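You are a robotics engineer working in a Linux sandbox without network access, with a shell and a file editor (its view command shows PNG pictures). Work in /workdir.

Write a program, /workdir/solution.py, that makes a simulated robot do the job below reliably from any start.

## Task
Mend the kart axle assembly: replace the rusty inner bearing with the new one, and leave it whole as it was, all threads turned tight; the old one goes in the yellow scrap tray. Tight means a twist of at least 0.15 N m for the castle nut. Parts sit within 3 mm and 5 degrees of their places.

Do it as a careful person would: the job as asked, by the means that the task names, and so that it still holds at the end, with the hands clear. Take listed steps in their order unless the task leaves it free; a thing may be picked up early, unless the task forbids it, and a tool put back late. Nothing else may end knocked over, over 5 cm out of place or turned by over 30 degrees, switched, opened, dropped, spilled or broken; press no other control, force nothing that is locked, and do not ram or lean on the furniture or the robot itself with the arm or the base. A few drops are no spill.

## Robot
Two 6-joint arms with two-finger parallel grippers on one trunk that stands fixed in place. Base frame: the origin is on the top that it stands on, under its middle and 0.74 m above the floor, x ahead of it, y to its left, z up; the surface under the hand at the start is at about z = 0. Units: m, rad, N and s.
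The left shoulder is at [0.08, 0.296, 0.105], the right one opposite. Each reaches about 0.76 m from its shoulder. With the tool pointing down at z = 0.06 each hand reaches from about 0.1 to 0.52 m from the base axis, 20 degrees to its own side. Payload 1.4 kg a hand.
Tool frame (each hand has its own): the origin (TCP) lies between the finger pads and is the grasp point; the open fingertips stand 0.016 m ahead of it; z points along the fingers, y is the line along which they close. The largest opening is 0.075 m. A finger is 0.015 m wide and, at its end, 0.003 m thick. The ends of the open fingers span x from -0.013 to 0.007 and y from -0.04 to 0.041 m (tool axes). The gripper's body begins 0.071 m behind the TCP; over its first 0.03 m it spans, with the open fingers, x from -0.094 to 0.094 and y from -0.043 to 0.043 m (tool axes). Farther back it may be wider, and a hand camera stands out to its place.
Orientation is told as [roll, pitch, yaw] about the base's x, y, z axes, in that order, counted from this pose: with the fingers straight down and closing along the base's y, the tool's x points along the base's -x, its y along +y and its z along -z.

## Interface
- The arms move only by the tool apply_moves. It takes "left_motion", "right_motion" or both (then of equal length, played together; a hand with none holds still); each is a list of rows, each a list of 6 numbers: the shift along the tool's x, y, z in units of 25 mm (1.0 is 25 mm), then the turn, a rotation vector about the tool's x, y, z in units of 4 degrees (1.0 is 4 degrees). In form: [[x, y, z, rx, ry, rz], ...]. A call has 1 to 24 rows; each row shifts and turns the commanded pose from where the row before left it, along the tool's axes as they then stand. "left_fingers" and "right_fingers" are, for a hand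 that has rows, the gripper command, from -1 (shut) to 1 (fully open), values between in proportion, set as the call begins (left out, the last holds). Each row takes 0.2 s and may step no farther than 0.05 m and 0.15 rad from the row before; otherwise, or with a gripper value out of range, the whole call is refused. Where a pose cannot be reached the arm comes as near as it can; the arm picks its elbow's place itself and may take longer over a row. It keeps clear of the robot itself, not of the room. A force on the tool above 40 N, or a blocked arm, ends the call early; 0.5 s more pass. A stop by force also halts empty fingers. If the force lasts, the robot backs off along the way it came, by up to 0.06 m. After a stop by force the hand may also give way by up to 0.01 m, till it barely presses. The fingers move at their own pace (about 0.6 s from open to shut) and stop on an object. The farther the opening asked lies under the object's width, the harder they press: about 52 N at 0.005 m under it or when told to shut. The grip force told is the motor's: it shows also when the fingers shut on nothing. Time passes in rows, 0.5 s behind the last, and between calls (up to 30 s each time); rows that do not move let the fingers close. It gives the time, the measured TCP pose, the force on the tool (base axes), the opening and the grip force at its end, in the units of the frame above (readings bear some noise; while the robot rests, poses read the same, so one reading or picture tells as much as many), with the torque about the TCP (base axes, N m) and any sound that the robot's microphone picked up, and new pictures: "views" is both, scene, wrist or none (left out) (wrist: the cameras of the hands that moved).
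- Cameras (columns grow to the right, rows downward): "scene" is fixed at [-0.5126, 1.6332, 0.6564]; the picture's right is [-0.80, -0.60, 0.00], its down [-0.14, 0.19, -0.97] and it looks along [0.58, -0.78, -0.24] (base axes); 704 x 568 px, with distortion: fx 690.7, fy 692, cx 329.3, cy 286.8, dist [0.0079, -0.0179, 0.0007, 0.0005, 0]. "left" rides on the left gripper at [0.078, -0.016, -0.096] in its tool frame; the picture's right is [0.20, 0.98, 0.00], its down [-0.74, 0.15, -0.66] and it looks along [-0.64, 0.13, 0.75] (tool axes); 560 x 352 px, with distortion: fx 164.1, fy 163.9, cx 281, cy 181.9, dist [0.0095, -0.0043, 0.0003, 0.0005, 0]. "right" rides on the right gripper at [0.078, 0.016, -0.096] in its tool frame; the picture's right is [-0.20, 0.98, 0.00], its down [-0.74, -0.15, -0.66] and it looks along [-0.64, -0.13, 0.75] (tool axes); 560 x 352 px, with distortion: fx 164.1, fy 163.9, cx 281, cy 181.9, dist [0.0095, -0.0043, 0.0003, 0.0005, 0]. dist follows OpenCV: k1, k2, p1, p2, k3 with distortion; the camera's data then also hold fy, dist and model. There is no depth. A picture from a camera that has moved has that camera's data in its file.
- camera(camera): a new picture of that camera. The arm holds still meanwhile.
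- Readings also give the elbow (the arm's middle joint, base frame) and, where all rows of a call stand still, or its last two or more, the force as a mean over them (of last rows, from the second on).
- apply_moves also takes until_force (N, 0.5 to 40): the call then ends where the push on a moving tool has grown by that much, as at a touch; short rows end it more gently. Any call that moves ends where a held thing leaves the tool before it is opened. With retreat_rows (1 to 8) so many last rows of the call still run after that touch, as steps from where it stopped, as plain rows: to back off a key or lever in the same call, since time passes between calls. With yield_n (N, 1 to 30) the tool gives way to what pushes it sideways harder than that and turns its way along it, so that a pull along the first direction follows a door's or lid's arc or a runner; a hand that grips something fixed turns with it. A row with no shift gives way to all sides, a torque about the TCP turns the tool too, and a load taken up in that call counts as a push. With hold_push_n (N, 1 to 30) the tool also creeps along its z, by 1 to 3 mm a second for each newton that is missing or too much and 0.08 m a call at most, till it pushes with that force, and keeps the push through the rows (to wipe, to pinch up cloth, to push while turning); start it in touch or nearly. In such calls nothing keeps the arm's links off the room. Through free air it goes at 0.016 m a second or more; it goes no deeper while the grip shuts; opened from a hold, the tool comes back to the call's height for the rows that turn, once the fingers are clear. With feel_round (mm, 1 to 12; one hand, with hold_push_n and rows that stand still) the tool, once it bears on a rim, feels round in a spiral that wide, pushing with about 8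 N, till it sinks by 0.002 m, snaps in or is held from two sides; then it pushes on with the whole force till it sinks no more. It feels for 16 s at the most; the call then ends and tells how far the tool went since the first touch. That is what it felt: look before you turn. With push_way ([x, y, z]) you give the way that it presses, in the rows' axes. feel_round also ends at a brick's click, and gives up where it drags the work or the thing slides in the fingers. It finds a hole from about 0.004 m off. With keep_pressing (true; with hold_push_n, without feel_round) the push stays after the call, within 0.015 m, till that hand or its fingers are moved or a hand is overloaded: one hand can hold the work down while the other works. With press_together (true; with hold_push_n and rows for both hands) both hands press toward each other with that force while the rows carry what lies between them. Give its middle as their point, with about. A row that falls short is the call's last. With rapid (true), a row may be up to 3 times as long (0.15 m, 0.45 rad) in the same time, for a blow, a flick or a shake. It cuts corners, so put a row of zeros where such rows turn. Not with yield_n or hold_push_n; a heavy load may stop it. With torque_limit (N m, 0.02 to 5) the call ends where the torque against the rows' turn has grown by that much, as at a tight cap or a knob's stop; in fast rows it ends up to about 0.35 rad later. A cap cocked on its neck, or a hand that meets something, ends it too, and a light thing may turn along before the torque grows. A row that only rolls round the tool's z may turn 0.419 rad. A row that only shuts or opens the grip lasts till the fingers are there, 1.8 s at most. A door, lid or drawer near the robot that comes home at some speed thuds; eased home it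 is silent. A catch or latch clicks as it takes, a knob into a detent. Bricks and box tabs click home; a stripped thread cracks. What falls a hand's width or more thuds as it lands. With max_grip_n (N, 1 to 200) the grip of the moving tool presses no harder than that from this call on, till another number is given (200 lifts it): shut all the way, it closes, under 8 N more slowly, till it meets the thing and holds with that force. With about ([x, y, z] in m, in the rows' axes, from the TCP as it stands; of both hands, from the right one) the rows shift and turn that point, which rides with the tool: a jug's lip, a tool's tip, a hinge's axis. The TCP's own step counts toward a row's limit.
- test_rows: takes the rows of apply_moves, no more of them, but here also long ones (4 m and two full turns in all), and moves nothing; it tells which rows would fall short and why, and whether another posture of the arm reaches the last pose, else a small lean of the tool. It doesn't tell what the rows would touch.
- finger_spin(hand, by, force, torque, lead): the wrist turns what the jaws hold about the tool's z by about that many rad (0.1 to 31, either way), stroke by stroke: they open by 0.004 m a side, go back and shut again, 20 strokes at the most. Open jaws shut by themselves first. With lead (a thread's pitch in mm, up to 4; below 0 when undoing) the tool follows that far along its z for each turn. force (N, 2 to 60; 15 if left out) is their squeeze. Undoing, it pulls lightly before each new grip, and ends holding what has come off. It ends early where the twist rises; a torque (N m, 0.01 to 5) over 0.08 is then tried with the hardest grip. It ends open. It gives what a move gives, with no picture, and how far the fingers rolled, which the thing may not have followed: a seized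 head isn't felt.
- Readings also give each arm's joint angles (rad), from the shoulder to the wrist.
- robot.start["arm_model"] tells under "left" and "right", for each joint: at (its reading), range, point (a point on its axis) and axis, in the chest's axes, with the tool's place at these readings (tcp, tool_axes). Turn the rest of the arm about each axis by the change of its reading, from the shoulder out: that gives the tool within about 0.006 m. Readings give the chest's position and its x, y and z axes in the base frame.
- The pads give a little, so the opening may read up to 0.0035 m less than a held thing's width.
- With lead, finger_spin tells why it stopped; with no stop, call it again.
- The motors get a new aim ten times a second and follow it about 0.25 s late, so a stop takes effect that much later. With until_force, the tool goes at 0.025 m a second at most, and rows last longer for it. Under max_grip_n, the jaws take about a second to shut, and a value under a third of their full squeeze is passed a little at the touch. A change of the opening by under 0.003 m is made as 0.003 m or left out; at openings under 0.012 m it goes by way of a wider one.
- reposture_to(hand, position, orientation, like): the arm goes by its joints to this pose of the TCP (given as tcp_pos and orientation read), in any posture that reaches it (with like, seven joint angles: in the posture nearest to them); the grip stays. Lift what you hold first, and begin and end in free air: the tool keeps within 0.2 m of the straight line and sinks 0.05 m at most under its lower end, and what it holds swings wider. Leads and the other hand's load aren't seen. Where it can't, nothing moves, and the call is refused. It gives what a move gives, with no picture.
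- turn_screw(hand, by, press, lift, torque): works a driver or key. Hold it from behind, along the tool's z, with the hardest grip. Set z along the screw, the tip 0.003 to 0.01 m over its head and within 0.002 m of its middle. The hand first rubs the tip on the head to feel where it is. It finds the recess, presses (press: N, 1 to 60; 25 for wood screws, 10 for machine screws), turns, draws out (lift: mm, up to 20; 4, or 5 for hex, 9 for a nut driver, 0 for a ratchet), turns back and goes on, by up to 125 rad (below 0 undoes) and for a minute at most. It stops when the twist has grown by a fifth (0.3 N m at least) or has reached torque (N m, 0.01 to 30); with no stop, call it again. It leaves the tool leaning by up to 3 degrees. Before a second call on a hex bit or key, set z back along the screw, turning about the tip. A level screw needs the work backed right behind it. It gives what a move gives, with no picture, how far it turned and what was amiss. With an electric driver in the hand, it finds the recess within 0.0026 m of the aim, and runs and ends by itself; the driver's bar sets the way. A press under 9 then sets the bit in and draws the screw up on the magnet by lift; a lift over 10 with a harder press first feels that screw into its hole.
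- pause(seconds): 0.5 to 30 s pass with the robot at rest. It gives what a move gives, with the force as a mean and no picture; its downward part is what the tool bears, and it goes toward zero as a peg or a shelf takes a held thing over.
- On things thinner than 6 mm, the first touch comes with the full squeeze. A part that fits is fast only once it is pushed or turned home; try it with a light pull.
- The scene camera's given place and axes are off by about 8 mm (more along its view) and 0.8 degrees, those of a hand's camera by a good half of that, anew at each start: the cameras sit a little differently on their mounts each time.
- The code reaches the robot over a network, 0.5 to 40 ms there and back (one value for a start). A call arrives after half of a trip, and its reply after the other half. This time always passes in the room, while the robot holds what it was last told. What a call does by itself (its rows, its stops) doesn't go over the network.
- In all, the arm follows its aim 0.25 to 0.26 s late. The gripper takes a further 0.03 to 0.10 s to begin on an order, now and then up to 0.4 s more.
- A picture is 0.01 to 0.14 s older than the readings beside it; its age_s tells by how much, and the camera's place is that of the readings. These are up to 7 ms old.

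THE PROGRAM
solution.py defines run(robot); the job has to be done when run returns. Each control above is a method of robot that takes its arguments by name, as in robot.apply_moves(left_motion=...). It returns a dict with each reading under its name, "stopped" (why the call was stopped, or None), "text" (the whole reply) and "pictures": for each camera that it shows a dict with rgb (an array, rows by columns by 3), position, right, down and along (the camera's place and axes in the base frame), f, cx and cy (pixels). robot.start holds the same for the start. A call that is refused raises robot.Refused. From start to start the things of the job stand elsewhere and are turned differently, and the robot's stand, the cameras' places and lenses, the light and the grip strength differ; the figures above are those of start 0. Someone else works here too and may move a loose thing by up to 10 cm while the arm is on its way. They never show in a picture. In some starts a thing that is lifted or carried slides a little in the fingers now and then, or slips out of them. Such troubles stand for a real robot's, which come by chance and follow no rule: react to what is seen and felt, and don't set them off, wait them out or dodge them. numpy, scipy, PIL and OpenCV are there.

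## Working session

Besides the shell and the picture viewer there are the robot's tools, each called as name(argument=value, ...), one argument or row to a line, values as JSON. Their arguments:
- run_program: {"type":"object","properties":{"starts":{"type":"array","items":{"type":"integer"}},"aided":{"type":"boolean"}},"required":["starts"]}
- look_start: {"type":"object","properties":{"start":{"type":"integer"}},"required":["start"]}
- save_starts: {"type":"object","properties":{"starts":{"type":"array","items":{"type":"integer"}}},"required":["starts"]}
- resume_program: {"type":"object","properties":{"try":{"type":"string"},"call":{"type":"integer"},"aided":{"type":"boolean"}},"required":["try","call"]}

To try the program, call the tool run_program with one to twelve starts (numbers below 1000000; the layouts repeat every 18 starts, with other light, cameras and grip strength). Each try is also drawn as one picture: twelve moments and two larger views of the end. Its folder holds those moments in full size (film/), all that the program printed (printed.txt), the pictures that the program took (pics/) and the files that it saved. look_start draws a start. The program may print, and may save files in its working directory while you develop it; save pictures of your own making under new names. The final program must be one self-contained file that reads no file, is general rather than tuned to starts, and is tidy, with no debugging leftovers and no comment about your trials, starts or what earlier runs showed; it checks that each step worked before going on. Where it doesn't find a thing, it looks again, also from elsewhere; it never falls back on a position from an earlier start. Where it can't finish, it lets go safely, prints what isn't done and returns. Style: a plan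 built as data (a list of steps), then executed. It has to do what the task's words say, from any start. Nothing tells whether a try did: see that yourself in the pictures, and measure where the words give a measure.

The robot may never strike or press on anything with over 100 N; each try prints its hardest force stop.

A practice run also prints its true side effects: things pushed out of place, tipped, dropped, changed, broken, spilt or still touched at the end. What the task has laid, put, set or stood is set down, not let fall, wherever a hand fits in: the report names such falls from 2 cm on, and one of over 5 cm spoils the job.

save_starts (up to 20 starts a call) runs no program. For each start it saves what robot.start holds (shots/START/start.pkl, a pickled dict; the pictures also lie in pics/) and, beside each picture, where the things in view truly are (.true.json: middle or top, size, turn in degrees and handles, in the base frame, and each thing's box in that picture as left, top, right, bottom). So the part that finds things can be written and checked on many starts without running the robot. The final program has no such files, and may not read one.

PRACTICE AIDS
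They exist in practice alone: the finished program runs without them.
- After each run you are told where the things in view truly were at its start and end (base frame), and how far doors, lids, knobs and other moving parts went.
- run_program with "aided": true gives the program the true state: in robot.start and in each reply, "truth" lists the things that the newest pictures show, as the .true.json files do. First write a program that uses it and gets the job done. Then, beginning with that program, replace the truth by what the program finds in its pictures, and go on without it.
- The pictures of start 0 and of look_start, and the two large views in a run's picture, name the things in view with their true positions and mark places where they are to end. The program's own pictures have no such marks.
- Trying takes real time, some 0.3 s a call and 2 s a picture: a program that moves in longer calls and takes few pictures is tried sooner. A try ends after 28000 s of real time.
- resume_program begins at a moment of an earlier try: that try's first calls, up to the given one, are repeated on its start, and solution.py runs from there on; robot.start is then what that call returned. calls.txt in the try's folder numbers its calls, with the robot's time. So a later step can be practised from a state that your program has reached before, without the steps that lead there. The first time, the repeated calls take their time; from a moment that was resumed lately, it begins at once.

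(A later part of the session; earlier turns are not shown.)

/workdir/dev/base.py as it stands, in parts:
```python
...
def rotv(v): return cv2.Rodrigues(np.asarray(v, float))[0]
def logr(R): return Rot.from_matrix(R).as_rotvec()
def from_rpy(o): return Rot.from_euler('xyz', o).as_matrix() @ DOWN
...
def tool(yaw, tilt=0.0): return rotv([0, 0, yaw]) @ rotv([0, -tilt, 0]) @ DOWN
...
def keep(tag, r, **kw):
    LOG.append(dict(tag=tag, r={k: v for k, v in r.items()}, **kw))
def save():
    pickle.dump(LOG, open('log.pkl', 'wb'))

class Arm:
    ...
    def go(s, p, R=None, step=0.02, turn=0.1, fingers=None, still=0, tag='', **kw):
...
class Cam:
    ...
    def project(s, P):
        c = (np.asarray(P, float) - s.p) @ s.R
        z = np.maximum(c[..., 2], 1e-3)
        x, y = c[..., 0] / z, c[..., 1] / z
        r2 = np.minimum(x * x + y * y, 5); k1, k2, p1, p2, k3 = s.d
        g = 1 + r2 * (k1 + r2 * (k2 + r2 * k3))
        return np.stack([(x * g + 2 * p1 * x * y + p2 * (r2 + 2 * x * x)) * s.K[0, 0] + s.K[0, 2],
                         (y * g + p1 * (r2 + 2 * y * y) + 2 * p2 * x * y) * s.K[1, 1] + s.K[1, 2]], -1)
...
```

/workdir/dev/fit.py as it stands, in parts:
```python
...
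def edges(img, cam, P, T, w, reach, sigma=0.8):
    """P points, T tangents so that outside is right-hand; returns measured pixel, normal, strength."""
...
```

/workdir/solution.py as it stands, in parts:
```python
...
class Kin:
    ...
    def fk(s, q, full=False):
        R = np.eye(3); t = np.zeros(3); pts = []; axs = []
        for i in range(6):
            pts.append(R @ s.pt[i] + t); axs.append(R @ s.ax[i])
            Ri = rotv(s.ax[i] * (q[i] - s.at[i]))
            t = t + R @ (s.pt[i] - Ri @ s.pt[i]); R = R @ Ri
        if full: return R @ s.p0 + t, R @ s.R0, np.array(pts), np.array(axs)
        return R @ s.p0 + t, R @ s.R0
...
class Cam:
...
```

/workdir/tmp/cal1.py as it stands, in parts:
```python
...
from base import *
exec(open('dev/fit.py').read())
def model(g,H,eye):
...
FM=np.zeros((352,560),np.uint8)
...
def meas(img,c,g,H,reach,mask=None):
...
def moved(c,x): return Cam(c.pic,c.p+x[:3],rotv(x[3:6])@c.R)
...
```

```bash
cd /workdir; cat > tmp/cal4.py <<'E'
import sys; sys.path.insert(0,'dev'); sys.path.insert(0,'tmp')
from cal2 import *
def grav(k,q):
    p,R,pts,axs=k.fk(q,True)
    ms=[((pts[1]+pts[2])/2,1.2,2),((pts[2]+pts[3])/2,1.0,3),((pts[3]+pts[4])/2,0.45,4),(pts[5],0.4,5),(p+R@[-0.03,0,-0.09],0.6,6)]
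    return np.array([sum(np.cross(c-pts[j],-Z*9.81*m)@axs[j] for c,m,n in ms if j<n) for j in range(6)])
g0=np.array([0.06088,0.0079,0.0452,0.04936,0.05])*0.06/0.06088
runs=sys.argv[1:]
IT=[]
for ri,run in enumerate(runs):
    L=pickle.load(open(f'runs/{run}/log.pkl','rb')); D,st=pickle.load(open(f'tmp/{run}.pkl','rb')); k=Kin(st,'right')
    H=np.array([t for t in st['truth'] if t['name']=='kart hub'][0]['centre']); H[2]=0
    prev=D[0]['q']; sg=np.zeros(6)
    for e,d in zip([e for e in L if e['tag']=='view'],D):
        dq=d['q']-prev; sg=np.clip(sg+dq/0.003,-1,1); prev=d['q']
        pic=e['r']['pictures']['right']; c=Cam(pic); cc=moved(c,d['x'])
        ok,m,n,s=meas(pic['rgb'].astype(np.float32),cc,g0,H,2,FM)
        def pts(g):
            P,T,K=model(g[:5],H,cc.p); P=P+np.where(K[:,None]==0,np.r_[g[5:7],0],np.r_[g[7:9],0]); P[K==0,0]=H[0]+(P[K==0,0]-H[0])*(1+g[9]/0.06)
            return P[ok],K[ok]
        G0=np.r_[g0,np.zeros(5)]; P,K=pts(G0)
        f=lambda c,P:((c.project(P)-m[ok])*n[ok]).sum(1)
        r0=f(cc,P); Jc=np.array([(f(moved(cc,np.eye(6)[i]*1e-5),P)-r0)/1e-5 for i in range(6)]).T
        Jg=np.array([(f(cc,pts(G0+np.eye(10)[i]*1e-5)[0])-r0)/1e-5 for i in range(10)]+[K==0,K==1]).T
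        IT.append(dict(run=ri,k=k,d=d,c=c,cc=cc,r0=r0,Jc=Jc,Jg=Jg,sg=sg.copy(),tau=grav(k,d['q']),H=H))
NP=42
def campose(v,it):
    k,d=it['k'],it['d']; q=d['q']
    dq=v[:6]+v[12:18]*it['tau']+v[18:24]*it['sg']+v[24:30]*(q-k.at)
    p0,R0=k.fk(q); p,R,pts,axs=k.fk(q+dq,True); m=R0.T@(d['cp']-p0)
    cp=p+R@(m+v[6:9])+v[30:33]; cR=R@rotv(v[9:12])@R0.T@it['c'].R
    Jm=np.vstack([np.cross(axs,cp-pts).T,axs.T]); O=np.zeros((3,3))
    l1=(pts[2]-pts[1]); l2=(pts[3]-pts[2]); l3=pts[5]-pts[3]
    Lk=np.array([l1/np.linalg.norm(l1),l2/np.linalg.norm(l2),l3/np.linalg.norm(l3)]).T
    cp=cp+Lk@v[36:39]; W=np.vstack([np.cross(np.eye(3),cp-pts[0]).T,np.eye(3)])
    x=np.r_[cp-it['cc'].p,logr(cR@it['cc'].R.T)]+W@v[33:36]
    return x,np.hstack([Jm,np.vstack([R,O]),np.vstack([O,R]),Jm*it['tau'],Jm*it['sg'],Jm*(q-k.at),np.vstack([np.eye(3),O]),W,np.vstack([Lk,O]),np.zeros((6,3))]),Jm
for name,free in [('off+mount',list(range(12))),('sag+back',list(range(24))),('sag+back+base',list(range(24))+list(range(30,36))),('sag+back+base+link',list(range(24))+list(range(30,39))),('all',list(range(39)))]:
    sig=np.full(NP,1e-7); sig[free]=np.r_[[0.05]*6,[0.004]*3,[0.008]*3,[0.01]*6,[0.01]*6,[0.03]*6,[0.01]*3,[0.01]*3,[0.003]*6][free]
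    S=np.r_[np.tile(sig,len(runs)),[0.003]*10,0.5,0.5]; S[-12+5:-12+7]=1e-6
    v=np.zeros(len(S)); own=[np.zeros(6) for _ in IT]; so=np.array([3e-4]*6)
    for itn in range(7):
        A=np.diag(1/S**2); b=-v/S**2; RR=[]; sav=[]
        for it,o in zip(IT,own):
            a=it['run']*NP; x,Jx,Jm=campose(v[a:a+NP],it)
            r=it['r0']+it['Jc']@(x+Jm@o)+it['Jg']@v[-12:]; RR.append(r)
            w=1/(1+(r/(0.3 if itn>1 else 30))**2)/0.3**2
            Jf=np.zeros((len(r),len(S))); Jf[:,a:a+NP]=it['Jc']@Jx; Jf[:,-12:]=it['Jg']; Jo=it['Jc']@Jm
            Ci=np.linalg.inv(Jo.T@(Jo*w[:,None])+np.diag(1/so**2)); B=Jf.T@(Jo*w[:,None]); bo=-Jo.T@(w*r)-o/so**2
            A+=Jf.T@(Jf*w[:,None])-B@Ci@B.T; b+=-Jf.T@(w*r)-B@Ci@bo; sav.append((Ci,B,bo))
        dv=np.linalg.solve(A,b); v+=dv
        own=[o+Ci@(bo-B.T@dv) for o,(Ci,B,bo) in zip(own,sav)]
    print('##',name,'px',round(np.median(np.abs(np.concatenate(RR)))*1.48,3),'own deg',np.round(np.degrees(np.std(own,0)),3),'geom',np.round((np.r_[g0,np.zeros(5)]+v[-12:-2])*1000,2),np.round(v[-2:],2))
    for ri in range(len(runs)):
        u=v[ri*NP:][:NP]
        print('    off',np.round(np.degrees(u[:6]),2),'mount',np.round(u[6:9]*1000,1),np.round(np.degrees(u[9:12]),2),*[f'{n} {np.round(np.degrees(u[a:a+6]),2)}' for n,a in (('sag',12),('back',18),('scale',24)) if a in free],*(['base',np.round(u[30:33]*1000,1),np.round(np.degrees(u[33:36]),2),'link',np.round(u[36:39]*1000,1)] if 30 in free else []))
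        it=[i for i in IT if i['run']==ri][0]; x=campose(u,it)[0]; print('       view0 vs single fit',np.round(x[:3]*1000,1),np.round(np.degrees(x[3:]),2))
E
time python3 tmp/cal4.py 004_start1 004_start6
```

```text
## off+mount px 0.225 own deg [0.043 0.016 0.042 0.042 0.042 0.009] geom [62.53  3.25 44.41 46.08 51.03 -0.    0.    0.92  0.59 -0.12] [0.22 0.12]
    off [-0.87  0.83  0.51  2.9   0.78  0.72] mount [-10.1  -5.5   8.7] [-1.66  0.98  0.01]
       view0 vs single fit [1.1 2.2 9.5] [-1.26  1.3  -0.13]
    off [ 0.39 -0.13  2.2  -2.44  0.08  3.39] mount [ 5.   0.3 -9.3] [ 0.83 -0.11 -0.19]
       view0 vs single fit [2.2 0.4 9.6] [-0.97  1.48  0.25]
## sag+back px 0.202 own deg [0.033 0.016 0.044 0.044 0.034 0.008] geom [61.72  3.58 44.03 46.14 50.3  -0.    0.    0.68  0.36 -0.11] [0.28 0.21]
    off [-1.24  1.9  -2.34  3.95  0.67  0.3 ] mount [-7.1 -3.4 16.8] [-1.59  0.34  0.03] sag [ 0.   -0.05  0.19  0.98  1.95  0.43] back [-0.18 -0.16 -0.02 -0.01 -0.03 -0.07]
       view0 vs single fit [1.1 2.5 6. ] [-1.12  1.1  -0.09]
    off [ 0.48 -1.43  1.41 -1.96  0.16  3.29] mount [ 4.4  0.6 -1.8] [ 0.88 -0.06 -0.06] sag [0.   0.14 0.07 0.38 2.44 0.2 ] back [-0.1  -0.03 -0.   -0.01 -0.04 -0.06]
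       view0 vs single fit [2.2 0.6 6.4] [-0.73  1.22  0.28]
## sag+back+base px 0.156 own deg [0.027 0.006 0.015 0.016 0.028 0.005] geom [61.55  4.59 44.08 47.13 50.06 -0.    0.    0.27 -0.05 -0.06] [0.24 0.28]
    off [-0.15 -0.97 -1.73  4.58 -1.63  1.28] mount [-7.7  4.2  5.6] [ 0.3   0.11 -0.03] sag [ 0.    0.03  0.39 -0.38 -0.56 -0.29] back [-0.12  0.01 -0.02 -0.01 -0.04 -0.08] base [ 19.3  -6.2 -15.7] [-0.33 -0.38 -0.01] link [ 0.  0. -0.]
       view0 vs single fit [-0.3 -0.4  4.7] [-0.4   0.53  0.16]
    off [ 0.18 -0.37 -1.98 -0.95  0.02  2.72] mount [ 3.5 -0.3 -5.3] [ 0.35 -0.08  0.41] sag [ 0.    0.07  0.42 -0.26  0.89 -0.09] back [-0.13 -0.01 -0.   -0.01 -0.06 -0.05] base [ -2.9  -2.7 -10. ] [-0.01 -0.99  0.01] link [-0.  0. -0.]
       view0 vs single fit [-0.  -1.2  4.9] [-0.24  0.65  0.27]
## sag+back+base+link px 0.156 own deg [0.027 0.006 0.015 0.016 0.027 0.005] geom [61.18  4.52 43.72 46.79 49.78 -0.    0.    0.28 -0.04 -0.06] [0.23 0.25]
    off [-0.17 -1.12 -1.14  4.49 -1.63  1.3 ] mount [-8.3  4.   5.8] [ 0.29  0.09 -0.05] sag [ 0.    0.05  0.32 -0.37 -0.5  -0.26] back [-0.12  0.01 -0.02 -0.01 -0.04 -0.08] base [ 20.4  -4.8 -16.7] [-0.29 -0.42  0.01] link [-1.4 -0.9 -1.6]
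       view0 vs single fit [0.2 0.1 3. ] [-0.38  0.52  0.16]
    off [ 0.25 -0.19 -1.21 -1.16  0.02  2.71] mount [ 2.8 -0.4 -4.5] [ 0.36 -0.11  0.44] sag [ 0.    0.06  0.31 -0.29  0.94 -0.09] back [-0.13 -0.01  0.   -0.01 -0.06 -0.05] base [ -1.9  -1.  -10.7] [ 0.08 -1.04 -0.05] link [-2.4 -1.2 -3.2]
       view0 vs single fit [ 0.5 -0.5  3.3] [-0.23  0.64  0.27]
## all px 0.154 own deg [0.027 0.007 0.015 0.016 0.028 0.005] geom [62.24  5.12 44.63 48.04 50.65 -0.    0.    0.19 -0.15 -0.07] [0.13 0.18]
    off [-0.57 -1.77 -1.71  3.34 -1.63  1.25] mount [-7.6  4.4  4.1] [0.29 0.45 0.01] sag [ 0.    0.15  0.51  0.15 -0.07 -0.2 ] back [-0.13  0.01 -0.02 -0.01 -0.04 -0.06] scale [ 0.57 -0.16  0.83  1.61  0.7  -0.28] base [ 19.4  -6.2 -11.2] [-0.31 -0.39 -0.07] link [-1.2 -3.  -1.9]
       view0 vs single fit [-1.8 -1.9  6.8] [-0.24  0.4   0.16]
    off [-0.41 -0.83 -1.67 -0.94  0.01  2.81] mount [ 4.2 -0.3 -4. ] [0.38 0.04 0.35] sag [0.   0.15 0.25 0.   0.57 0.09] back [-0.13 -0.    0.   -0.01 -0.06 -0.04] scale [ 0.69  0.04  0.99  0.65 -0.15 -0.17] base [-2.5 -2.1 -7.6] [ 0.   -1.04 -0.12] link [-3.  -1.7 -3.8]
       view0 vs single fit [-1.5 -2.8  7.1] [-0.1   0.52  0.26]
real	0m10.401s
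user	0m13.770s
sys	0m0.214s
```

```bash
cd /workdir; cat > tmp/z.py <<'E'
import sys; sys.path.insert(0,'dev')
from base import *
out=[]
for run in ('004_start1','004_start6'):
  L=pickle.load(open(f'runs/{run}/log.pkl','rb'))
  V=[e for e in L if e['tag']=='fingers']
  for i in (4,1,3):
    r=V[i]['r']; pic=r['pictures']['right']; c=Cam(pic); S=3
    p,R=np.array(r['right_tcp_pos']),from_rpy(r['right_orientation']); w=r['right_gripper_width']
    im=(255*(pic['rgb'][:,:,::-1]/255.)**0.55).astype(np.uint8)
    im=cv2.resize(im,None,fx=S,fy=S,interpolation=cv2.INTER_CUBIC)
    for sg in (-1,1):
        P=np.array([[0.007,sg*w/2,0.016],[-0.013,sg*w/2,0.016],[0,sg*w/2,0]])
        for k,uv in enumerate(c.project(p+P@R.T)): cv2.circle(im,tuple(((uv+.5)*S).astype(int)),2,[(0,255,0),(0,0,255),(255,255,0)][k],-1)
    out.append(im[135*S:310*S,190*S:390*S])
  print(R.T@(c.p-p), R.T@c.R)
cv2.imwrite('tmp/s.png',np.vstack([np.hstack(out[:3]),np.hstack(out[3:])]))
E
python3 tmp/z.py
```

```text
[ 0.07837716  0.01709465 -0.09736095] [[-0.2042774  -0.73871866 -0.64231261]
 [ 0.97891224 -0.15331671 -0.13499928]
 [ 0.00124923 -0.65634498  0.75445988]]
[ 0.07884539  0.0166391  -0.09714492] [[-0.20184711 -0.7381719  -0.64370801]
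 [ 0.97941654 -0.15279573 -0.13189657]
 [-0.0009935  -0.65708121  0.75381914]]
```

View /workdir/tmp/s.png

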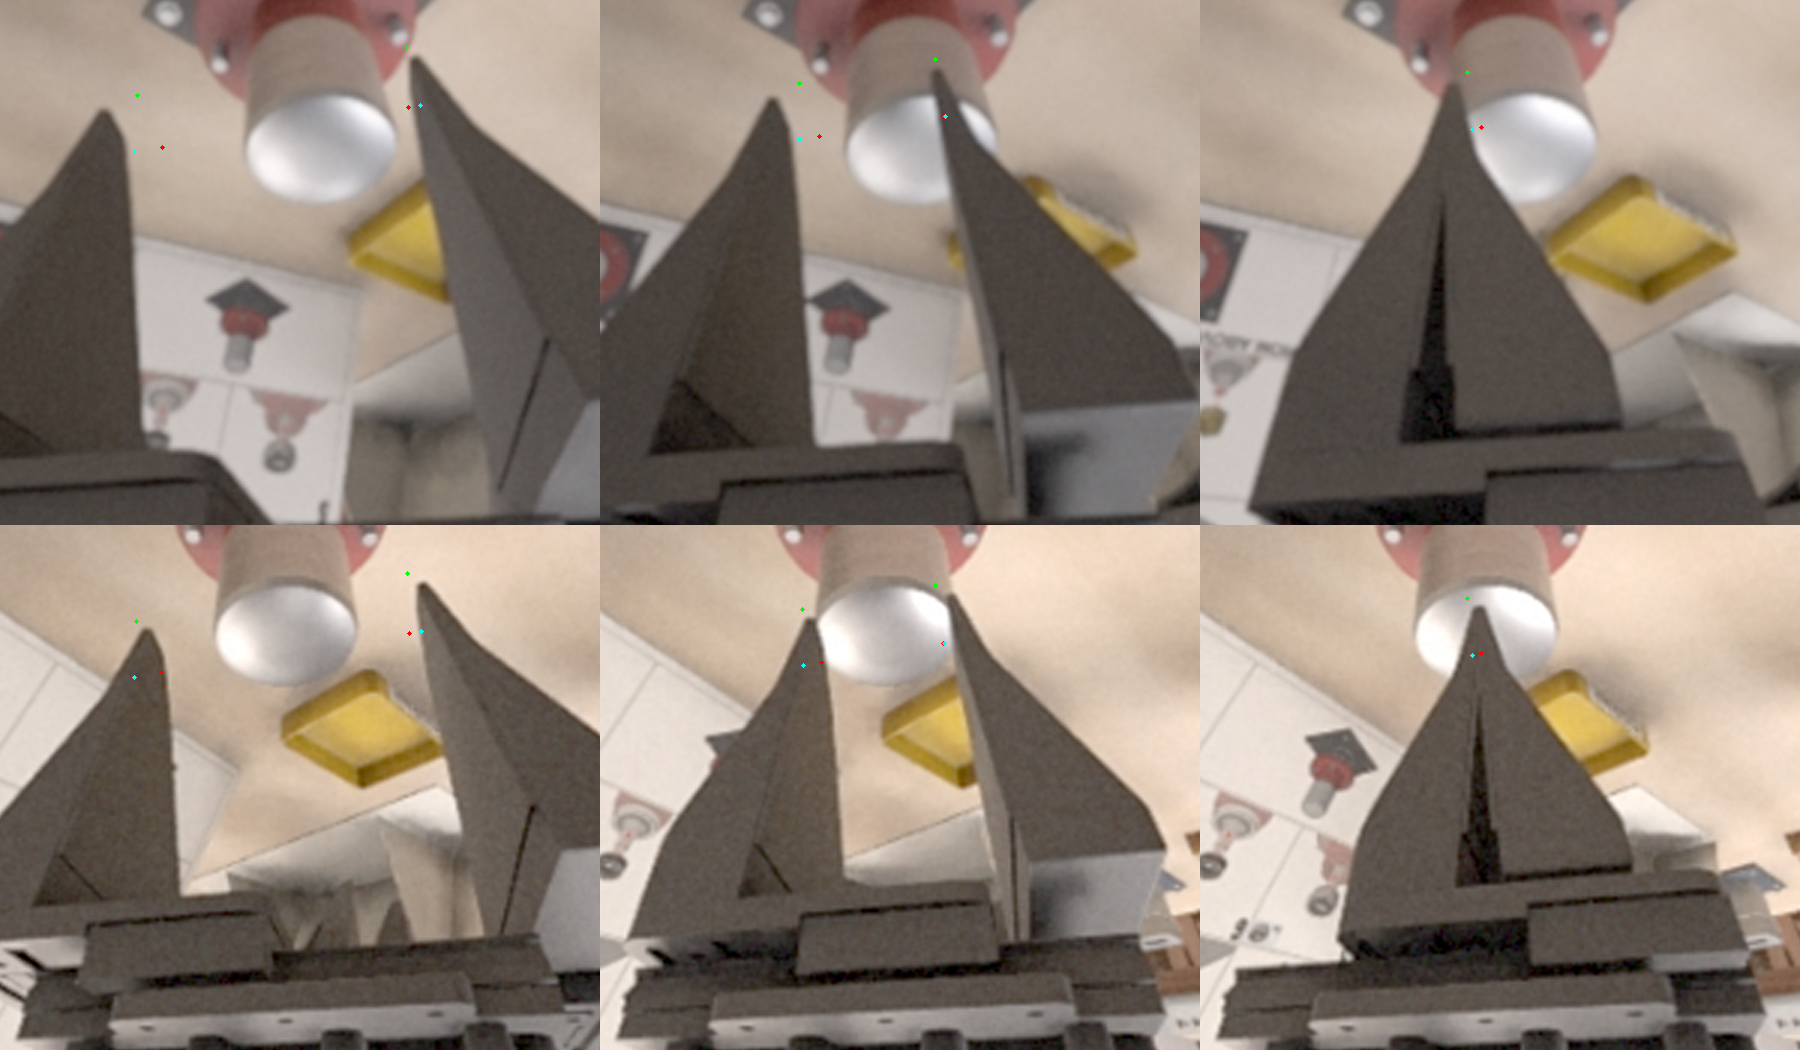

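```bash
cd /workdir; cat > dev/e3.py <<'E'
def run(robot):
    keep('start', robot.start)
    for side, s in (('right', -1), ('left', 1)):
        a = Arm(robot, side)
        a.go([0.26, s*0.22, 0.16], tool(0,0.0))
        a.go([0.2, s*0.21, 0.09], tool(-s*0.6,-0.1)) if 0 else None
        a.go([0.2, s*0.2, 0.15], tool(-s*1.2,0.0))
        for f in (1,0.4,-0.2,-0.7,-1):
            a.go(a.p, fingers=f, still=3, views='wrist', tag='view')
        a.go([0.26, s*0.25, 0.16], tool(0,0.0), fingers=1)
    save()
E
cat dev/base.py dev/e3.py > solution.py
```

```text
(no output)
```

run_program(
  starts=[1,2,5,6,13],
  aided=true,
)

```text
start 1: the program ran to its end; ended at 31 s after 16 calls; force stops 0; side effects: none; picture: runs/005_start1/film.png
truly, at the start (base frame, m): new bearing middle [0.124, -0.026, 0.006], turned 114.0 degrees; kart hub middle [0.265, -0.07, 0.066], turned -90.0 degrees; dust cap middle [0.265, -0.07, 0.11], turned -90.0 degrees; yellow scrap tray top [0.37, 0.15, 0.004], turned -90.0 degrees; yellow scrap tray middle [0.37, 0.15, 0.014], turned -90.0 degrees; new spark plug middle [0.288, 0.565, 0.049], turned 180.0 degrees; reed block middle [0.222, 0.565, 0.027], turned 180.0 degrees; carton leaflet middle [0.49, -0.571, 0.133], turned 0.0 degrees; parts block middle [0.21, 0.565, 0.013], turned 180.0 degrees; motor leaflet middle [0.59, 0.391, 0.133], turned 180.0 degrees; small carburetor middle [0.135, 0.565, 0.064], turned 180.0 degrees; kart axle leaflet middle [0.601, -0.028, 0.133], turned -79.0 degrees; filter dish middle [0.3, 0.665, 0.006], turned 180.0 degrees; pleated filter middle [0.21, 0.665, 0.014], turned 180.0 degrees; filter cover middle [0.12, 0.655, 0.005], turned 180.0 degrees
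truly, at the end (base frame, m): new bearing middle [0.124, -0.026, 0.006], turned 114.0 degrees; kart hub middle [0.265, -0.07, 0.066], turned -90.0 degrees; dust cap middle [0.265, -0.07, 0.11], turned -90.0 degrees; yellow scrap tray top [0.37, 0.15, 0.004], turned -90.0 degrees; yellow scrap tray middle [0.37, 0.15, 0.014], turned -90.0 degrees; parts block middle [0.21, 0.565, 0.013], turned 180.0 degrees; small carburetor middle [0.135, 0.565, 0.064], turned 180.0 degrees; motor leaflet middle [0.59, 0.391, 0.133], turned 180.0 degrees; carton leaflet middle [0.49, -0.571, 0.133], turned 0.0 degrees; kart axle leaflet middle [0.601, -0.028, 0.133], turned -79.0 degrees; pleated filter middle [0.21, 0.665, 0.014], turned 180.0 degrees

start 2: the program ran to its end; ended at 31 s after 16 calls; force stops 0; side effects: none; picture: runs/005_start2/film.png
truly, at the start (base frame, m): new bearing middle [0.43, -0.232, 0.006], turned 141.0 degrees; kart hub middle [0.315, 0.03, 0.066], turned -90.0 degrees; dust cap middle [0.315, 0.03, 0.11], turned -90.0 degrees; yellow scrap tray top [0.42, 0.25, 0.004], turned -90.0 degrees; yellow scrap tray middle [0.42, 0.25, 0.014], turned -90.0 degrees; carton leaflet middle [0.54, -0.471, 0.133], turned 0.0 degrees; motor leaflet middle [0.64, 0.491, 0.133], turned 180.0 degrees; kart axle leaflet middle [0.62, 0.001, 0.133], turned -97.0 degrees; new spark plug middle [0.338, 0.665, 0.049], turned 180.0 degrees; reed block middle [0.272, 0.665, 0.027], turned 180.0 degrees; label feeder middle [0.23, -0.654, 0.038], turned 0.0 degrees; parts block middle [0.26, 0.665, 0.013], turned 180.0 degrees; small returns carton left top flap middle [0.43, -0.695, 0.01], turned to 0.0 degrees (shut 90.0, open 0.0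); small returns carton front top flap middle [0.465, -0.691, 0.004], turned to 0.0 degrees (shut 90.0, open 0.0); small carburetor middle [0.185, 0.665, 0.064], turned 180.0 degrees
truly, at the end (base frame, m): new bearing middle [0.43, -0.232, 0.006], turned 141.0 degrees; kart hub middle [0.315, 0.03, 0.066], turned -90.0 degrees; dust cap middle [0.315, 0.03, 0.11], turned -90.0 degrees; yellow scrap tray top [0.42, 0.25, 0.004], turned -90.0 degrees; yellow scrap tray middle [0.42, 0.25, 0.014], turned -90.0 degrees; carton leaflet middle [0.54, -0.471, 0.133], turned 0.0 degrees; label feeder middle [0.23, -0.654, 0.038], turned 0.0 degrees; kart axle leaflet middle [0.62, 0.001, 0.133], turned -97.0 degrees; new spark plug middle [0.338, 0.665, 0.049], turned 180.0 degrees; parts block middle [0.26, 0.665, 0.013], turned 180.0 degrees
truly, parts that move: small returns carton left top flap turns from 90 (shut) to 0 (open) degrees: 0 at the start, 0 to 0 on the way, 0 at the end; small returns carton front top flap turns from 90 (shut) to 0 (open) degrees: 0 at the start, 0 to 0 on the way, 0 at the end

start 5: the program ran to its end; ended at 31 s after 16 calls; force stops 0; side effects: none; picture: runs/005_start5/film.png
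truly, at the start (base frame, m): new bearing middle [0.378, -0.106, 0.006], turned -32.0 degrees; kart hub middle [0.315, 0.03, 0.066], turned -90.0 degrees; dust cap middle [0.315, 0.03, 0.11], turned -90.0 degrees; yellow scrap tray top [0.42, 0.25, 0.004], turned -90.0 degrees; yellow scrap tray middle [0.42, 0.25, 0.014], turned -90.0 degrees; carton leaflet middle [0.54, -0.471, 0.133], turned 0.0 degrees; motor leaflet middle [0.64, 0.491, 0.133], turned 180.0 degrees; kart axle leaflet middle [0.616, 0.038, 0.133], turned -83.0 degrees; new spark plug middle [0.338, 0.665, 0.049], turned 180.0 degrees; reed block middle [0.272, 0.665, 0.027], turned 180.0 degrees; label feeder middle [0.23, -0.654, 0.038], turned 0.0 degrees; parts block middle [0.26, 0.665, 0.013], turned 180.0 degrees; small returns carton left top flap middle [0.43, -0.695, 0.01], turned to 0.0 degrees (shut 90.0, open 0.0); small returns carton front top flap middle [0.465, -0.691, 0.004], turned to 0.0 degrees (shut 90.0, open 0.0)
truly, at the end (base frame, m): new bearing middle [0.378, -0.106, 0.006], turned -32.0 degrees; kart hub middle [0.315, 0.03, 0.066], turned -90.0 degrees; dust cap middle [0.315, 0.03, 0.11], turned -90.0 degrees; yellow scrap tray top [0.42, 0.25, 0.004], turned -90.0 degrees; yellow scrap tray middle [0.42, 0.25, 0.014], turned -90.0 degrees; carton leaflet middle [0.54, -0.471, 0.133], turned 0.0 degrees; kart axle leaflet middle [0.616, 0.038, 0.133], turned -83.0 degrees; label feeder middle [0.23, -0.654, 0.038], turned 0.0 degrees; parts block middle [0.26, 0.665, 0.013], turned 180.0 degrees
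truly, parts that move: small returns carton left top flap turns from 90 (shut) to 0 (open) degrees: 0 at the start, 0 to 0 on the way, 0 at the end; small returns carton front top flap turns from 90 (shut) to 0 (open) degrees: 0 at the start, 0 to 0 on the way, 0 at the end

start 6: the program ran to its end; ended at 31 s after 16 calls; force stops 0; side effects: none; picture: runs/005_start6/film.png
truly, at the start (base frame, m): new bearing middle [0.203, -0.173, 0.006], turned 59.0 degrees; kart hub middle [0.215, -0.02, 0.066], turned -90.0 degrees; dust cap middle [0.215, -0.02, 0.11], turned -90.0 degrees; yellow scrap tray top [0.32, 0.2, 0.004], turned -90.0 degrees; yellow scrap tray middle [0.32, 0.2, 0.014], turned -90.0 degrees; motor leaflet middle [0.54, 0.441, 0.133], turned 180.0 degrees; carton leaflet middle [0.44, -0.521, 0.133], turned 0.0 degrees; kart axle leaflet middle [0.52, -0.041, 0.133], turned -98.0 degrees; new spark plug middle [0.238, 0.615, 0.049], turned 180.0 degrees; reed block middle [0.172, 0.615, 0.027], turned 180.0 degrees; parts block middle [0.16, 0.615, 0.013], turned 180.0 degrees; finned cylinder middle [0.653, 0.626, 0.026], turned -174.0 degrees; small carburetor middle [0.085, 0.615, 0.064], turned 180.0 degrees
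truly, at the end (base frame, m): new bearing middle [0.203, -0.173, 0.006], turned 59.0 degrees; kart hub middle [0.215, -0.02, 0.066], turned -90.0 degrees; dust cap middle [0.215, -0.02, 0.11], turned -90.0 degrees; yellow scrap tray top [0.32, 0.2, 0.004], turned -90.0 degrees; yellow scrap tray middle [0.32, 0.2, 0.014], turned -90.0 degrees; kart axle leaflet middle [0.52, -0.041, 0.133], turned -98.0 degrees; carton leaflet middle [0.44, -0.521, 0.133], turned 0.0 degrees; motor leaflet middle [0.54, 0.441, 0.133], turned 180.0 degrees; parts block middle [0.16, 0.615, 0.013], turned 180.0 degrees; small carburetor middle [0.085, 0.615, 0.064], turned 180.0 degrees

start 13: the program ran to its end; ended at 31 s after 16 calls; force stops 0; side effects: none; picture: runs/005_start13/film.png
truly, at the start (base frame, m): new bearing middle [0.379, -0.145, 0.006], turned -20.0 degrees; kart hub middle [0.265, -0.02, 0.066], turned -90.0 degrees; dust cap middle [0.265, -0.02, 0.11], turned -90.0 degrees; yellow scrap tray top [0.37, 0.2, 0.004], turned -90.0 degrees; yellow scrap tray middle [0.37, 0.2, 0.014], turned -90.0 degrees; motor leaflet middle [0.59, 0.441, 0.133], turned 180.0 degrees; carton leaflet middle [0.49, -0.521, 0.133], turned 0.0 degrees; kart axle leaflet middle [0.605, 0.093, 0.133], turned -102.0 degrees; new spark plug middle [0.288, 0.615, 0.049], turned 180.0 degrees; reed block middle [0.222, 0.615, 0.027], turned 180.0 degrees; parts block middle [0.21, 0.615, 0.013], turned 180.0 degrees; small carburetor middle [0.135, 0.615, 0.064], turned 180.0 degrees; filter dish middle [0.3, 0.715, 0.006], turned 180.0 degrees
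truly, at the end (base frame, m): new bearing middle [0.379, -0.145, 0.006], turned -20.0 degrees; kart hub middle [0.265, -0.02, 0.066], turned -90.0 degrees; dust cap middle [0.265, -0.02, 0.11], turned -90.0 degrees; yellow scrap tray top [0.37, 0.2, 0.004], turned -90.0 degrees; yellow scrap tray middle [0.37, 0.2, 0.014], turned -90.0 degrees; carton leaflet middle [0.49, -0.521, 0.133], turned 0.0 degrees; kart axle leaflet middle [0.605, 0.093, 0.133], turned -102.0 degrees; motor leaflet middle [0.59, 0.441, 0.133], turned 180.0 degrees; parts block middle [0.21, 0.615, 0.013], turned 180.0 degrees; small carburetor middle [0.135, 0.615, 0.064], turned 180.0 degrees
```

```bash
cd /workdir; cat > tmp/fing.py <<'E'
import sys; sys.path.insert(0,'dev')
from base import *
exec(open('dev/fit.py').read())
# finger outline vertices (x, y outward from the pad, z) : back-inner base, back-inner tip, front-inner tip, front-outer tip, knee, base
V0=np.array([[-0.016,0,-0.045],[-0.003,0,0.016],[0.003,0,0.016],[0.003,0.003,0.016],[0.008,0.008,-0.008],[0.014,0.024,-0.042],[0.014,0,-0.045]])
SEG=[(0,1,14,0.05,0.92),(1,2,2,0.35,0.65),(2,3,1,0.5,0.5),(3,4,8,0.15,0.85),(4,5,10,0.12,0.8),(6,2,14,0.05,0.92)]
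def pts(V,w,eye):
    P=[];T=[];K=[]
    for s in (-1,1):
        sees_in = s*eye[1] < w/2
        if abs(s*eye[1]-w/2)<0.003: use=[2,3,4]
        elif w<0.008: use=[2,3,4]
        else: use=[0,1,2,3,4] if sees_in else [5,2,3,4]
        for k in use:
            a,b,n,u0,u1=SEG[k]
            A,B=[np.array([V[i][0],s*(w/2+V[i][1]),V[i][2]]) for i in (a,b)]
            for u in np.linspace(u0,u1,n): P.append(A+(B-A)*u); T.append(-s*(B-A)/np.linalg.norm(B-A)); K.append(k)
    return np.array(P),np.array(T),np.array(K)
G=[]
for run in ('005_start1','005_start2','005_start5','005_start6','005_start13'):
    L=pickle.load(open(f'runs/{run}/log.pkl','rb'))
    for side in ('right','left'):
        I=[]
        for e in L:
            if e['tag']=='view' and e['side']==side:
                r=e['r']; pic=r['pictures'][side]; c=Cam(pic); p,R=np.array(r[side+'_tcp_pos']),from_rpy(r[side+'_orientation'])
                I.append((pic['rgb'].astype(np.float32),r[side+'_gripper_width'],pic,R.T@(c.p-p),R.T@c.R))
        G.append(dict(I=I,x=np.zeros(7),side=side,run=run))
        print(run,side,np.round(np.mean([i[3] for i in I],0)*1000,2),np.round(np.std([i[3] for i in I],0)*1000,2),np.round(np.degrees(logr(I[0][4])),2),[i[1] for i in I])
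NOM={s:(np.mean([i[3] for g in G if g['side']==s for i in g['I']],0),Rot.from_matrix([i[4] for g in G if g['side']==s for i in g['I']]).mean().as_matrix()) for s in ('left','right')}
print(NOM)
def cam(g,x): p,R=NOM[g['side']]; return Cam(g['I'][0][2],p+x[:3],rotv(x[3:6])@R)
V=V0.copy()
for g in G:
    best=None
    S=np.zeros((41,41))
    for img,w,*_ in g['I']:
        c=cam(g,g['x']); P,T,K=pts(V,w,c.p); uv=c.project(P); t=c.project(P+T*1e-4)-uv; t/=np.linalg.norm(t,axis=1)[:,None]; n=np.c_[-t[:,1],t[:,0]]
        f=cv2.GaussianBlur(img.mean(2),(0,0),2); gr=np.stack(np.gradient(f)[::-1],-1)
        for (u,v),nn in zip(uv.round().astype(int),n): S+=np.clip(gr[v-20:v+21,u-20:u+21]@nn,-10,10)
    dv,du=np.array(np.unravel_index(S.argmax(),S.shape))-20
    g['x'][:3]=-c.R@np.array([du,dv,0])*0.12/164
free=[(0,0),(0,1),(1,0),(1,2),(2,0),(3,1),(4,0),(4,1),(4,2),(5,0),(5,1),(6,0),(6,1)]
def mk(v):
    V=V0.copy()
    for (i,j),a in zip(free,v): V[i,j]+=a
    V[3,0]=V[2,0]; return V
v=np.zeros(len(free)); sig=np.r_[[0.004]*3,[0.008]*3,0.3]
for reach in (8,6,4,3,2,2,2):
    V=mk(v); A=np.eye(len(v)+7*len(G)); b=np.zeros(len(A)); pri=np.r_[[0.01]*len(v),np.tile(sig,len(G))]; cur=np.r_[v,np.concatenate([g['x'] for g in G])]
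    A=np.diag(1/pri**2); b=-cur/pri**2; RR=[];KK=[]
    for gi,g in enumerate(G):
        c=cam(g,g['x'])
        for img,w,*_ in g['I']:
            P,T,K=pts(V,w,c.p); m,n,s=edges(img,c,P,T,(1/3,)*3,reach); ok=s>4
            f=lambda x,vv:(((cam(g,x).project(pts(mk(vv),w,c.p)[0])-m)*n).sum(1)+x[6])[ok]
            r=f(g['x'],v); Jf=np.zeros((len(r),len(A))); RR.append(r); KK.append(K[ok])
            for i in range(len(v)): Jf[:,i]=(f(g['x'],v+np.eye(len(v))[i]*1e-5)-r)/1e-5
            for i in range(7): Jf[:,len(v)+7*gi+i]=(f(g['x']+np.eye(7)[i]*1e-5,v)-r)/1e-5
            wt=1/(1+(r/(0.2*reach))**2)/0.4**2; A+=Jf.T@(Jf*wt[:,None]); b-=Jf.T@(wt*r)
    d=np.linalg.solve(A,b); v+=d[:len(v)]
    for gi,g in enumerate(G): g['x']+=d[len(v)+7*gi:][:7]
    RR=np.concatenate(RR);KK=np.concatenate(KK); print(reach,[round(np.median(np.abs(RR[KK==k]))*1.48,2) for k in range(6)])
print(np.round(mk(v)*1000,2)); out=[]
for g in G: print(g['run'],g['side'],np.round(g['x'][:3]*1000,1),np.round(np.degrees(g['x'][3:6]),2),round(g['x'][6],2))
for g in (G[0],G[5]):
    for k in (0,2,3,4):
        img,w,*_=g['I'][k]; c=cam(g,g['x']); S=3
        im=cv2.resize((255*(img[:,:,::-1]/255)**0.6).astype(np.uint8),None,fx=S,fy=S,interpolation=cv2.INTER_CUBIC)
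        for p in c.project(pts(mk(v),w,c.p)[0]): cv2.circle(im,tuple(((p+.5)*S).astype(int)),1,(0,255,0),-1)
        out.append(im[135*S:275*S,200*S:360*S])
cv2.imwrite('tmp/s.png',np.vstack([np.hstack(out[:4]),np.hstack(out[4:])]))
E
time python3 tmp/fing.py
```

```text
005_start1 right [ 78.18  17.16 -96.93] [0.16 0.06 0.21] [-29.42 -36.22  96.83] [0.075, 0.0529, 0.03, 0.0109, 0.0]
005_start1 left [ 79.34 -16.69 -96.55] [0.11 0.08 0.13] [-34.45 -28.06  74.71] [0.075, 0.0529, 0.03, 0.0109, 0.0]
005_start2 right [ 79.32  15.57 -97.3 ] [0.05 0.05 0.2 ] [-29.53 -36.21  96.81] [0.0749, 0.0531, 0.0301, 0.0109, 0.0]
005_start2 left [ 76.36 -16.26 -96.1 ] [0.06 0.32 0.06] [-34.39 -27.95  74.71] [0.0749, 0.0531, 0.0301, 0.0109, 0.0]
005_start5 right [ 78.83  15.37 -97.22] [0.07 0.07 0.07] [-29.47 -36.38  96.8 ] [0.0749, 0.053, 0.0299, 0.0109, 0.0]
005_start5 left [ 77.23 -16.21 -96.45] [0.17 0.04 0.08] [-34.48 -27.9   74.76] [0.0749, 0.053, 0.0299, 0.0109, 0.0]
005_start6 right [ 79.16  16.78 -97.13] [0.06 0.09 0.15] [-29.65 -36.13  96.84] [0.0751, 0.0529, 0.0301, 0.011, 0.0]
005_start6 left [ 77.98 -17.4  -96.82] [0.09 0.12 0.1 ] [-34.21 -27.82  74.64] [0.0751, 0.0529, 0.0301, 0.011, 0.0]
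005_start13 right [ 78.87  17.06 -97.05] [0.04 0.1  0.07] [-29.44 -36.3   96.82] [0.075, 0.053, 0.0299, 0.011, 0.0]
005_start13 left [ 78.56 -17.21 -96.53] [0.07 0.15 0.06] [-34.45 -27.88  74.85] [0.075, 0.053, 0.0299, 0.011, 0.0]
{'left': (array([ 0.07789039, -0.01675366, -0.09649055]), array([[ 0.20259126, -0.73851273, -0.64308299],
       [ 0.97926313,  0.1523095 ,  0.13358719],
       [-0.00070819, -0.65681105,  0.75405486]])), 'right': (array([ 0.07887244,  0.01638842, -0.09712551]), array([[-0.20323233, -0.73815908, -0.64328671],
       [ 0.97913038, -0.15283755, -0.13395663],
       [ 0.00056294, -0.65708588,  0.75381551]]))}
8 [np.float64(4.23), np.float64(1.58), np.float64(6.63), np.float64(3.18), np.float64(4.46), np.float64(2.13)]
6 [np.float64(2.08), np.float64(1.17), np.float64(4.47), np.float64(1.43), np.float64(2.31), np.float64(1.71)]
4 [np.float64(0.57), np.float64(0.74), np.float64(1.85), np.float64(0.58), np.float64(1.07), np.float64(0.9)]
3 [np.float64(0.31), np.float64(0.48), np.float64(0.87), np.float64(0.5), np.float64(0.69), np.float64(0.6)]
2 [np.float64(0.23), np.float64(0.34), np.float64(0.34), np.float64(0.38), np.float64(0.4), np.float64(0.45)]
2 [np.float64(0.19), np.float64(0.32), np.float64(0.14), np.float64(0.27), np.float64(0.22), np.float64(0.37)]
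2 [np.float64(0.17), np.float64(0.33), np.float64(0.09), np.float64(0.19), np.float64(0.17), np.float64(0.35)]
[[-60.11   3.06 -45.  ]
 [ -7.44   0.    14.75]
 [  5.82   0.    16.  ]
 [  5.82   2.49  16.  ]
 [  5.94   7.22 -10.47]
 [  6.04  20.53 -42.  ]
 [  6.06   2.74 -45.  ]]
005_start1 right [-9.   0.1  5.4] [-1.33  1.42 -0.71] -0.74
005_start1 left [-1.5  0.6  6.4] [-0.08 -0.32 -0.03] 0.35
005_start2 right [ 0.7 -2.7 10.9] [-0.13  0.2  -0.17] 0.11
005_start2 left [ 2.8 -8.3 -9. ] [-0.67 -0.01  0.18] 0.31
005_start5 right [-1.6 -1.5  4.8] [-0.17  0.   -0.59] 0.13
005_start5 left [5.1 1.4 3.7] [-0.34  0.12  0.25] 0.26
005_start6 right [ 3.3 -1.9 -0.7] [ 0.14 -0.19 -0.27] 0.25
005_start6 left [ 5.7  2.4 -1. ] [ 0.61 -0.19  0.28] 0.24
005_start13 right [ 7.1  1.1 -1.9] [-0.42 -0.12  0.2 ] 0.27
005_start13 left [-2.5 -3.  -2.4] [-0.19 -0.61  0.35] 0.41
real	0m7.960s
user	0m7.489s
sys	0m0.269s
```

View /workdir/tmp/s.png

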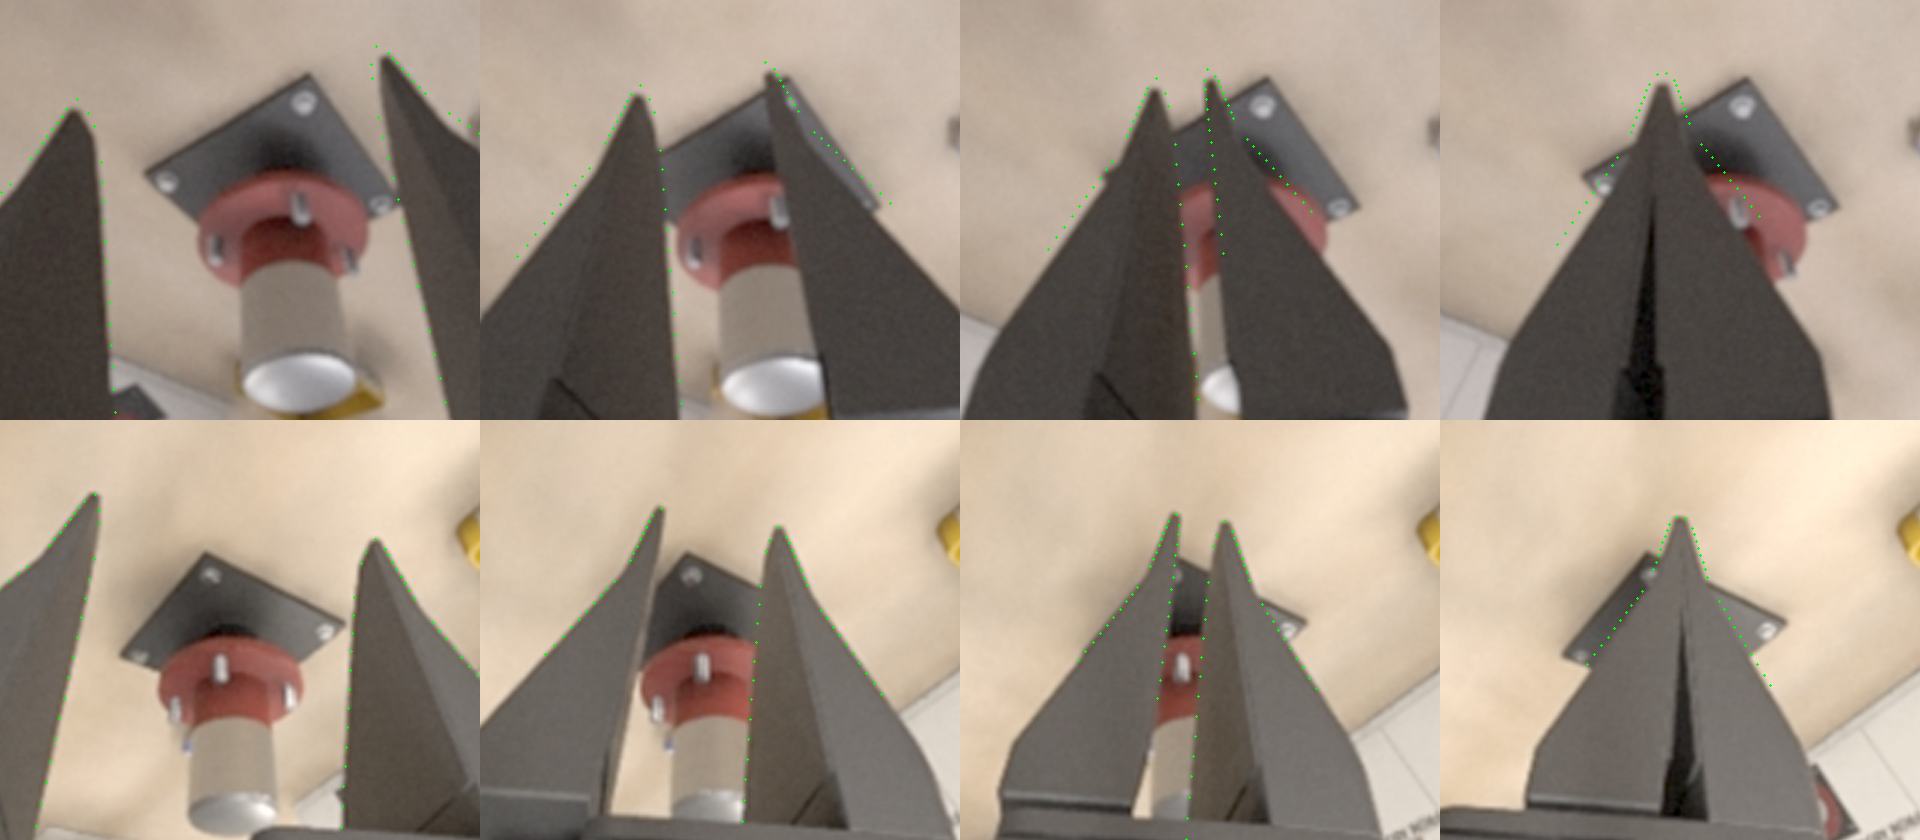

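```bash
cd /workdir; sed -i "s/if e\['tag'\]=='view' and e\['side'\]==side:/if e['tag']=='view' and e['side']==side and e['r'][side+'_gripper_width']>0.005:/; s/for reach in (8,6,4,3,2,2,2):/for reach in (8,8,8,6,6,4,4,3,3,2,2,2,2):/; s/for k in (0,2,3,4):/for k in (0,1,2,3):/" tmp/fing.py
sed -i "s/^V0=.*/V0=np.array([[-0.06,0.003,-0.045],[-0.007,0,0.015],[0.0065,0,0.016],[0.0065,0.0025,0.016],[0.0065,0.0072,-0.0105],[0.0065,0.0205,-0.042],[0.0065,0.0027,-0.045]])/; s/(1,2),(2,0),(3,1),(4,0),(4,1),(4,2),(5,0),(5,1),(6,0),(6,1)/(1,2),(3,1),(4,1),(4,2),(5,1),(6,1)/" tmp/fing.py; python3 tmp/fing.py | tail -18
```

```text
2 [np.float64(0.16), np.float64(0.27), np.float64(0.11), np.float64(0.08), np.float64(0.08), np.float64(0.33)]
[[-59.92   3.16 -45.  ]
 [ -6.65   0.    14.42]
 [  6.5    0.    16.  ]
 [  6.5    2.63  16.  ]
 [  6.5    7.42 -10.72]
 [  6.5   20.55 -42.  ]
 [  6.5    2.85 -45.  ]]
005_start1 right [-6.5  3.2 13.2] [ 0.19  0.07 -0.04] 0.17
005_start1 left [-1.1  0.4  5.6] [-0.1  -0.04 -0.08] 0.33
005_start2 right [ 1.1 -2.5 10.1] [-0.11  0.49 -0.12] 0.1
005_start2 left [ 3.1 -8.4 -9.8] [-0.67  0.28  0.14] 0.31
005_start5 right [-1.2 -1.3  4.1] [-0.12  0.29 -0.5 ] 0.11
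005_start5 left [5.6 0.8 3.2] [-0.48  0.31  0.1 ] 0.25
005_start6 right [ 3.8 -1.7 -1.5] [ 0.18  0.06 -0.19] 0.24
005_start6 left [ 6.   2.2 -1.8] [0.6  0.12 0.23] 0.23
005_start13 right [ 7.4  1.3 -2.8] [-0.4   0.18  0.24] 0.26
005_start13 left [-2.1 -3.2 -3.3] [-0.21 -0.32  0.31] 0.4
```

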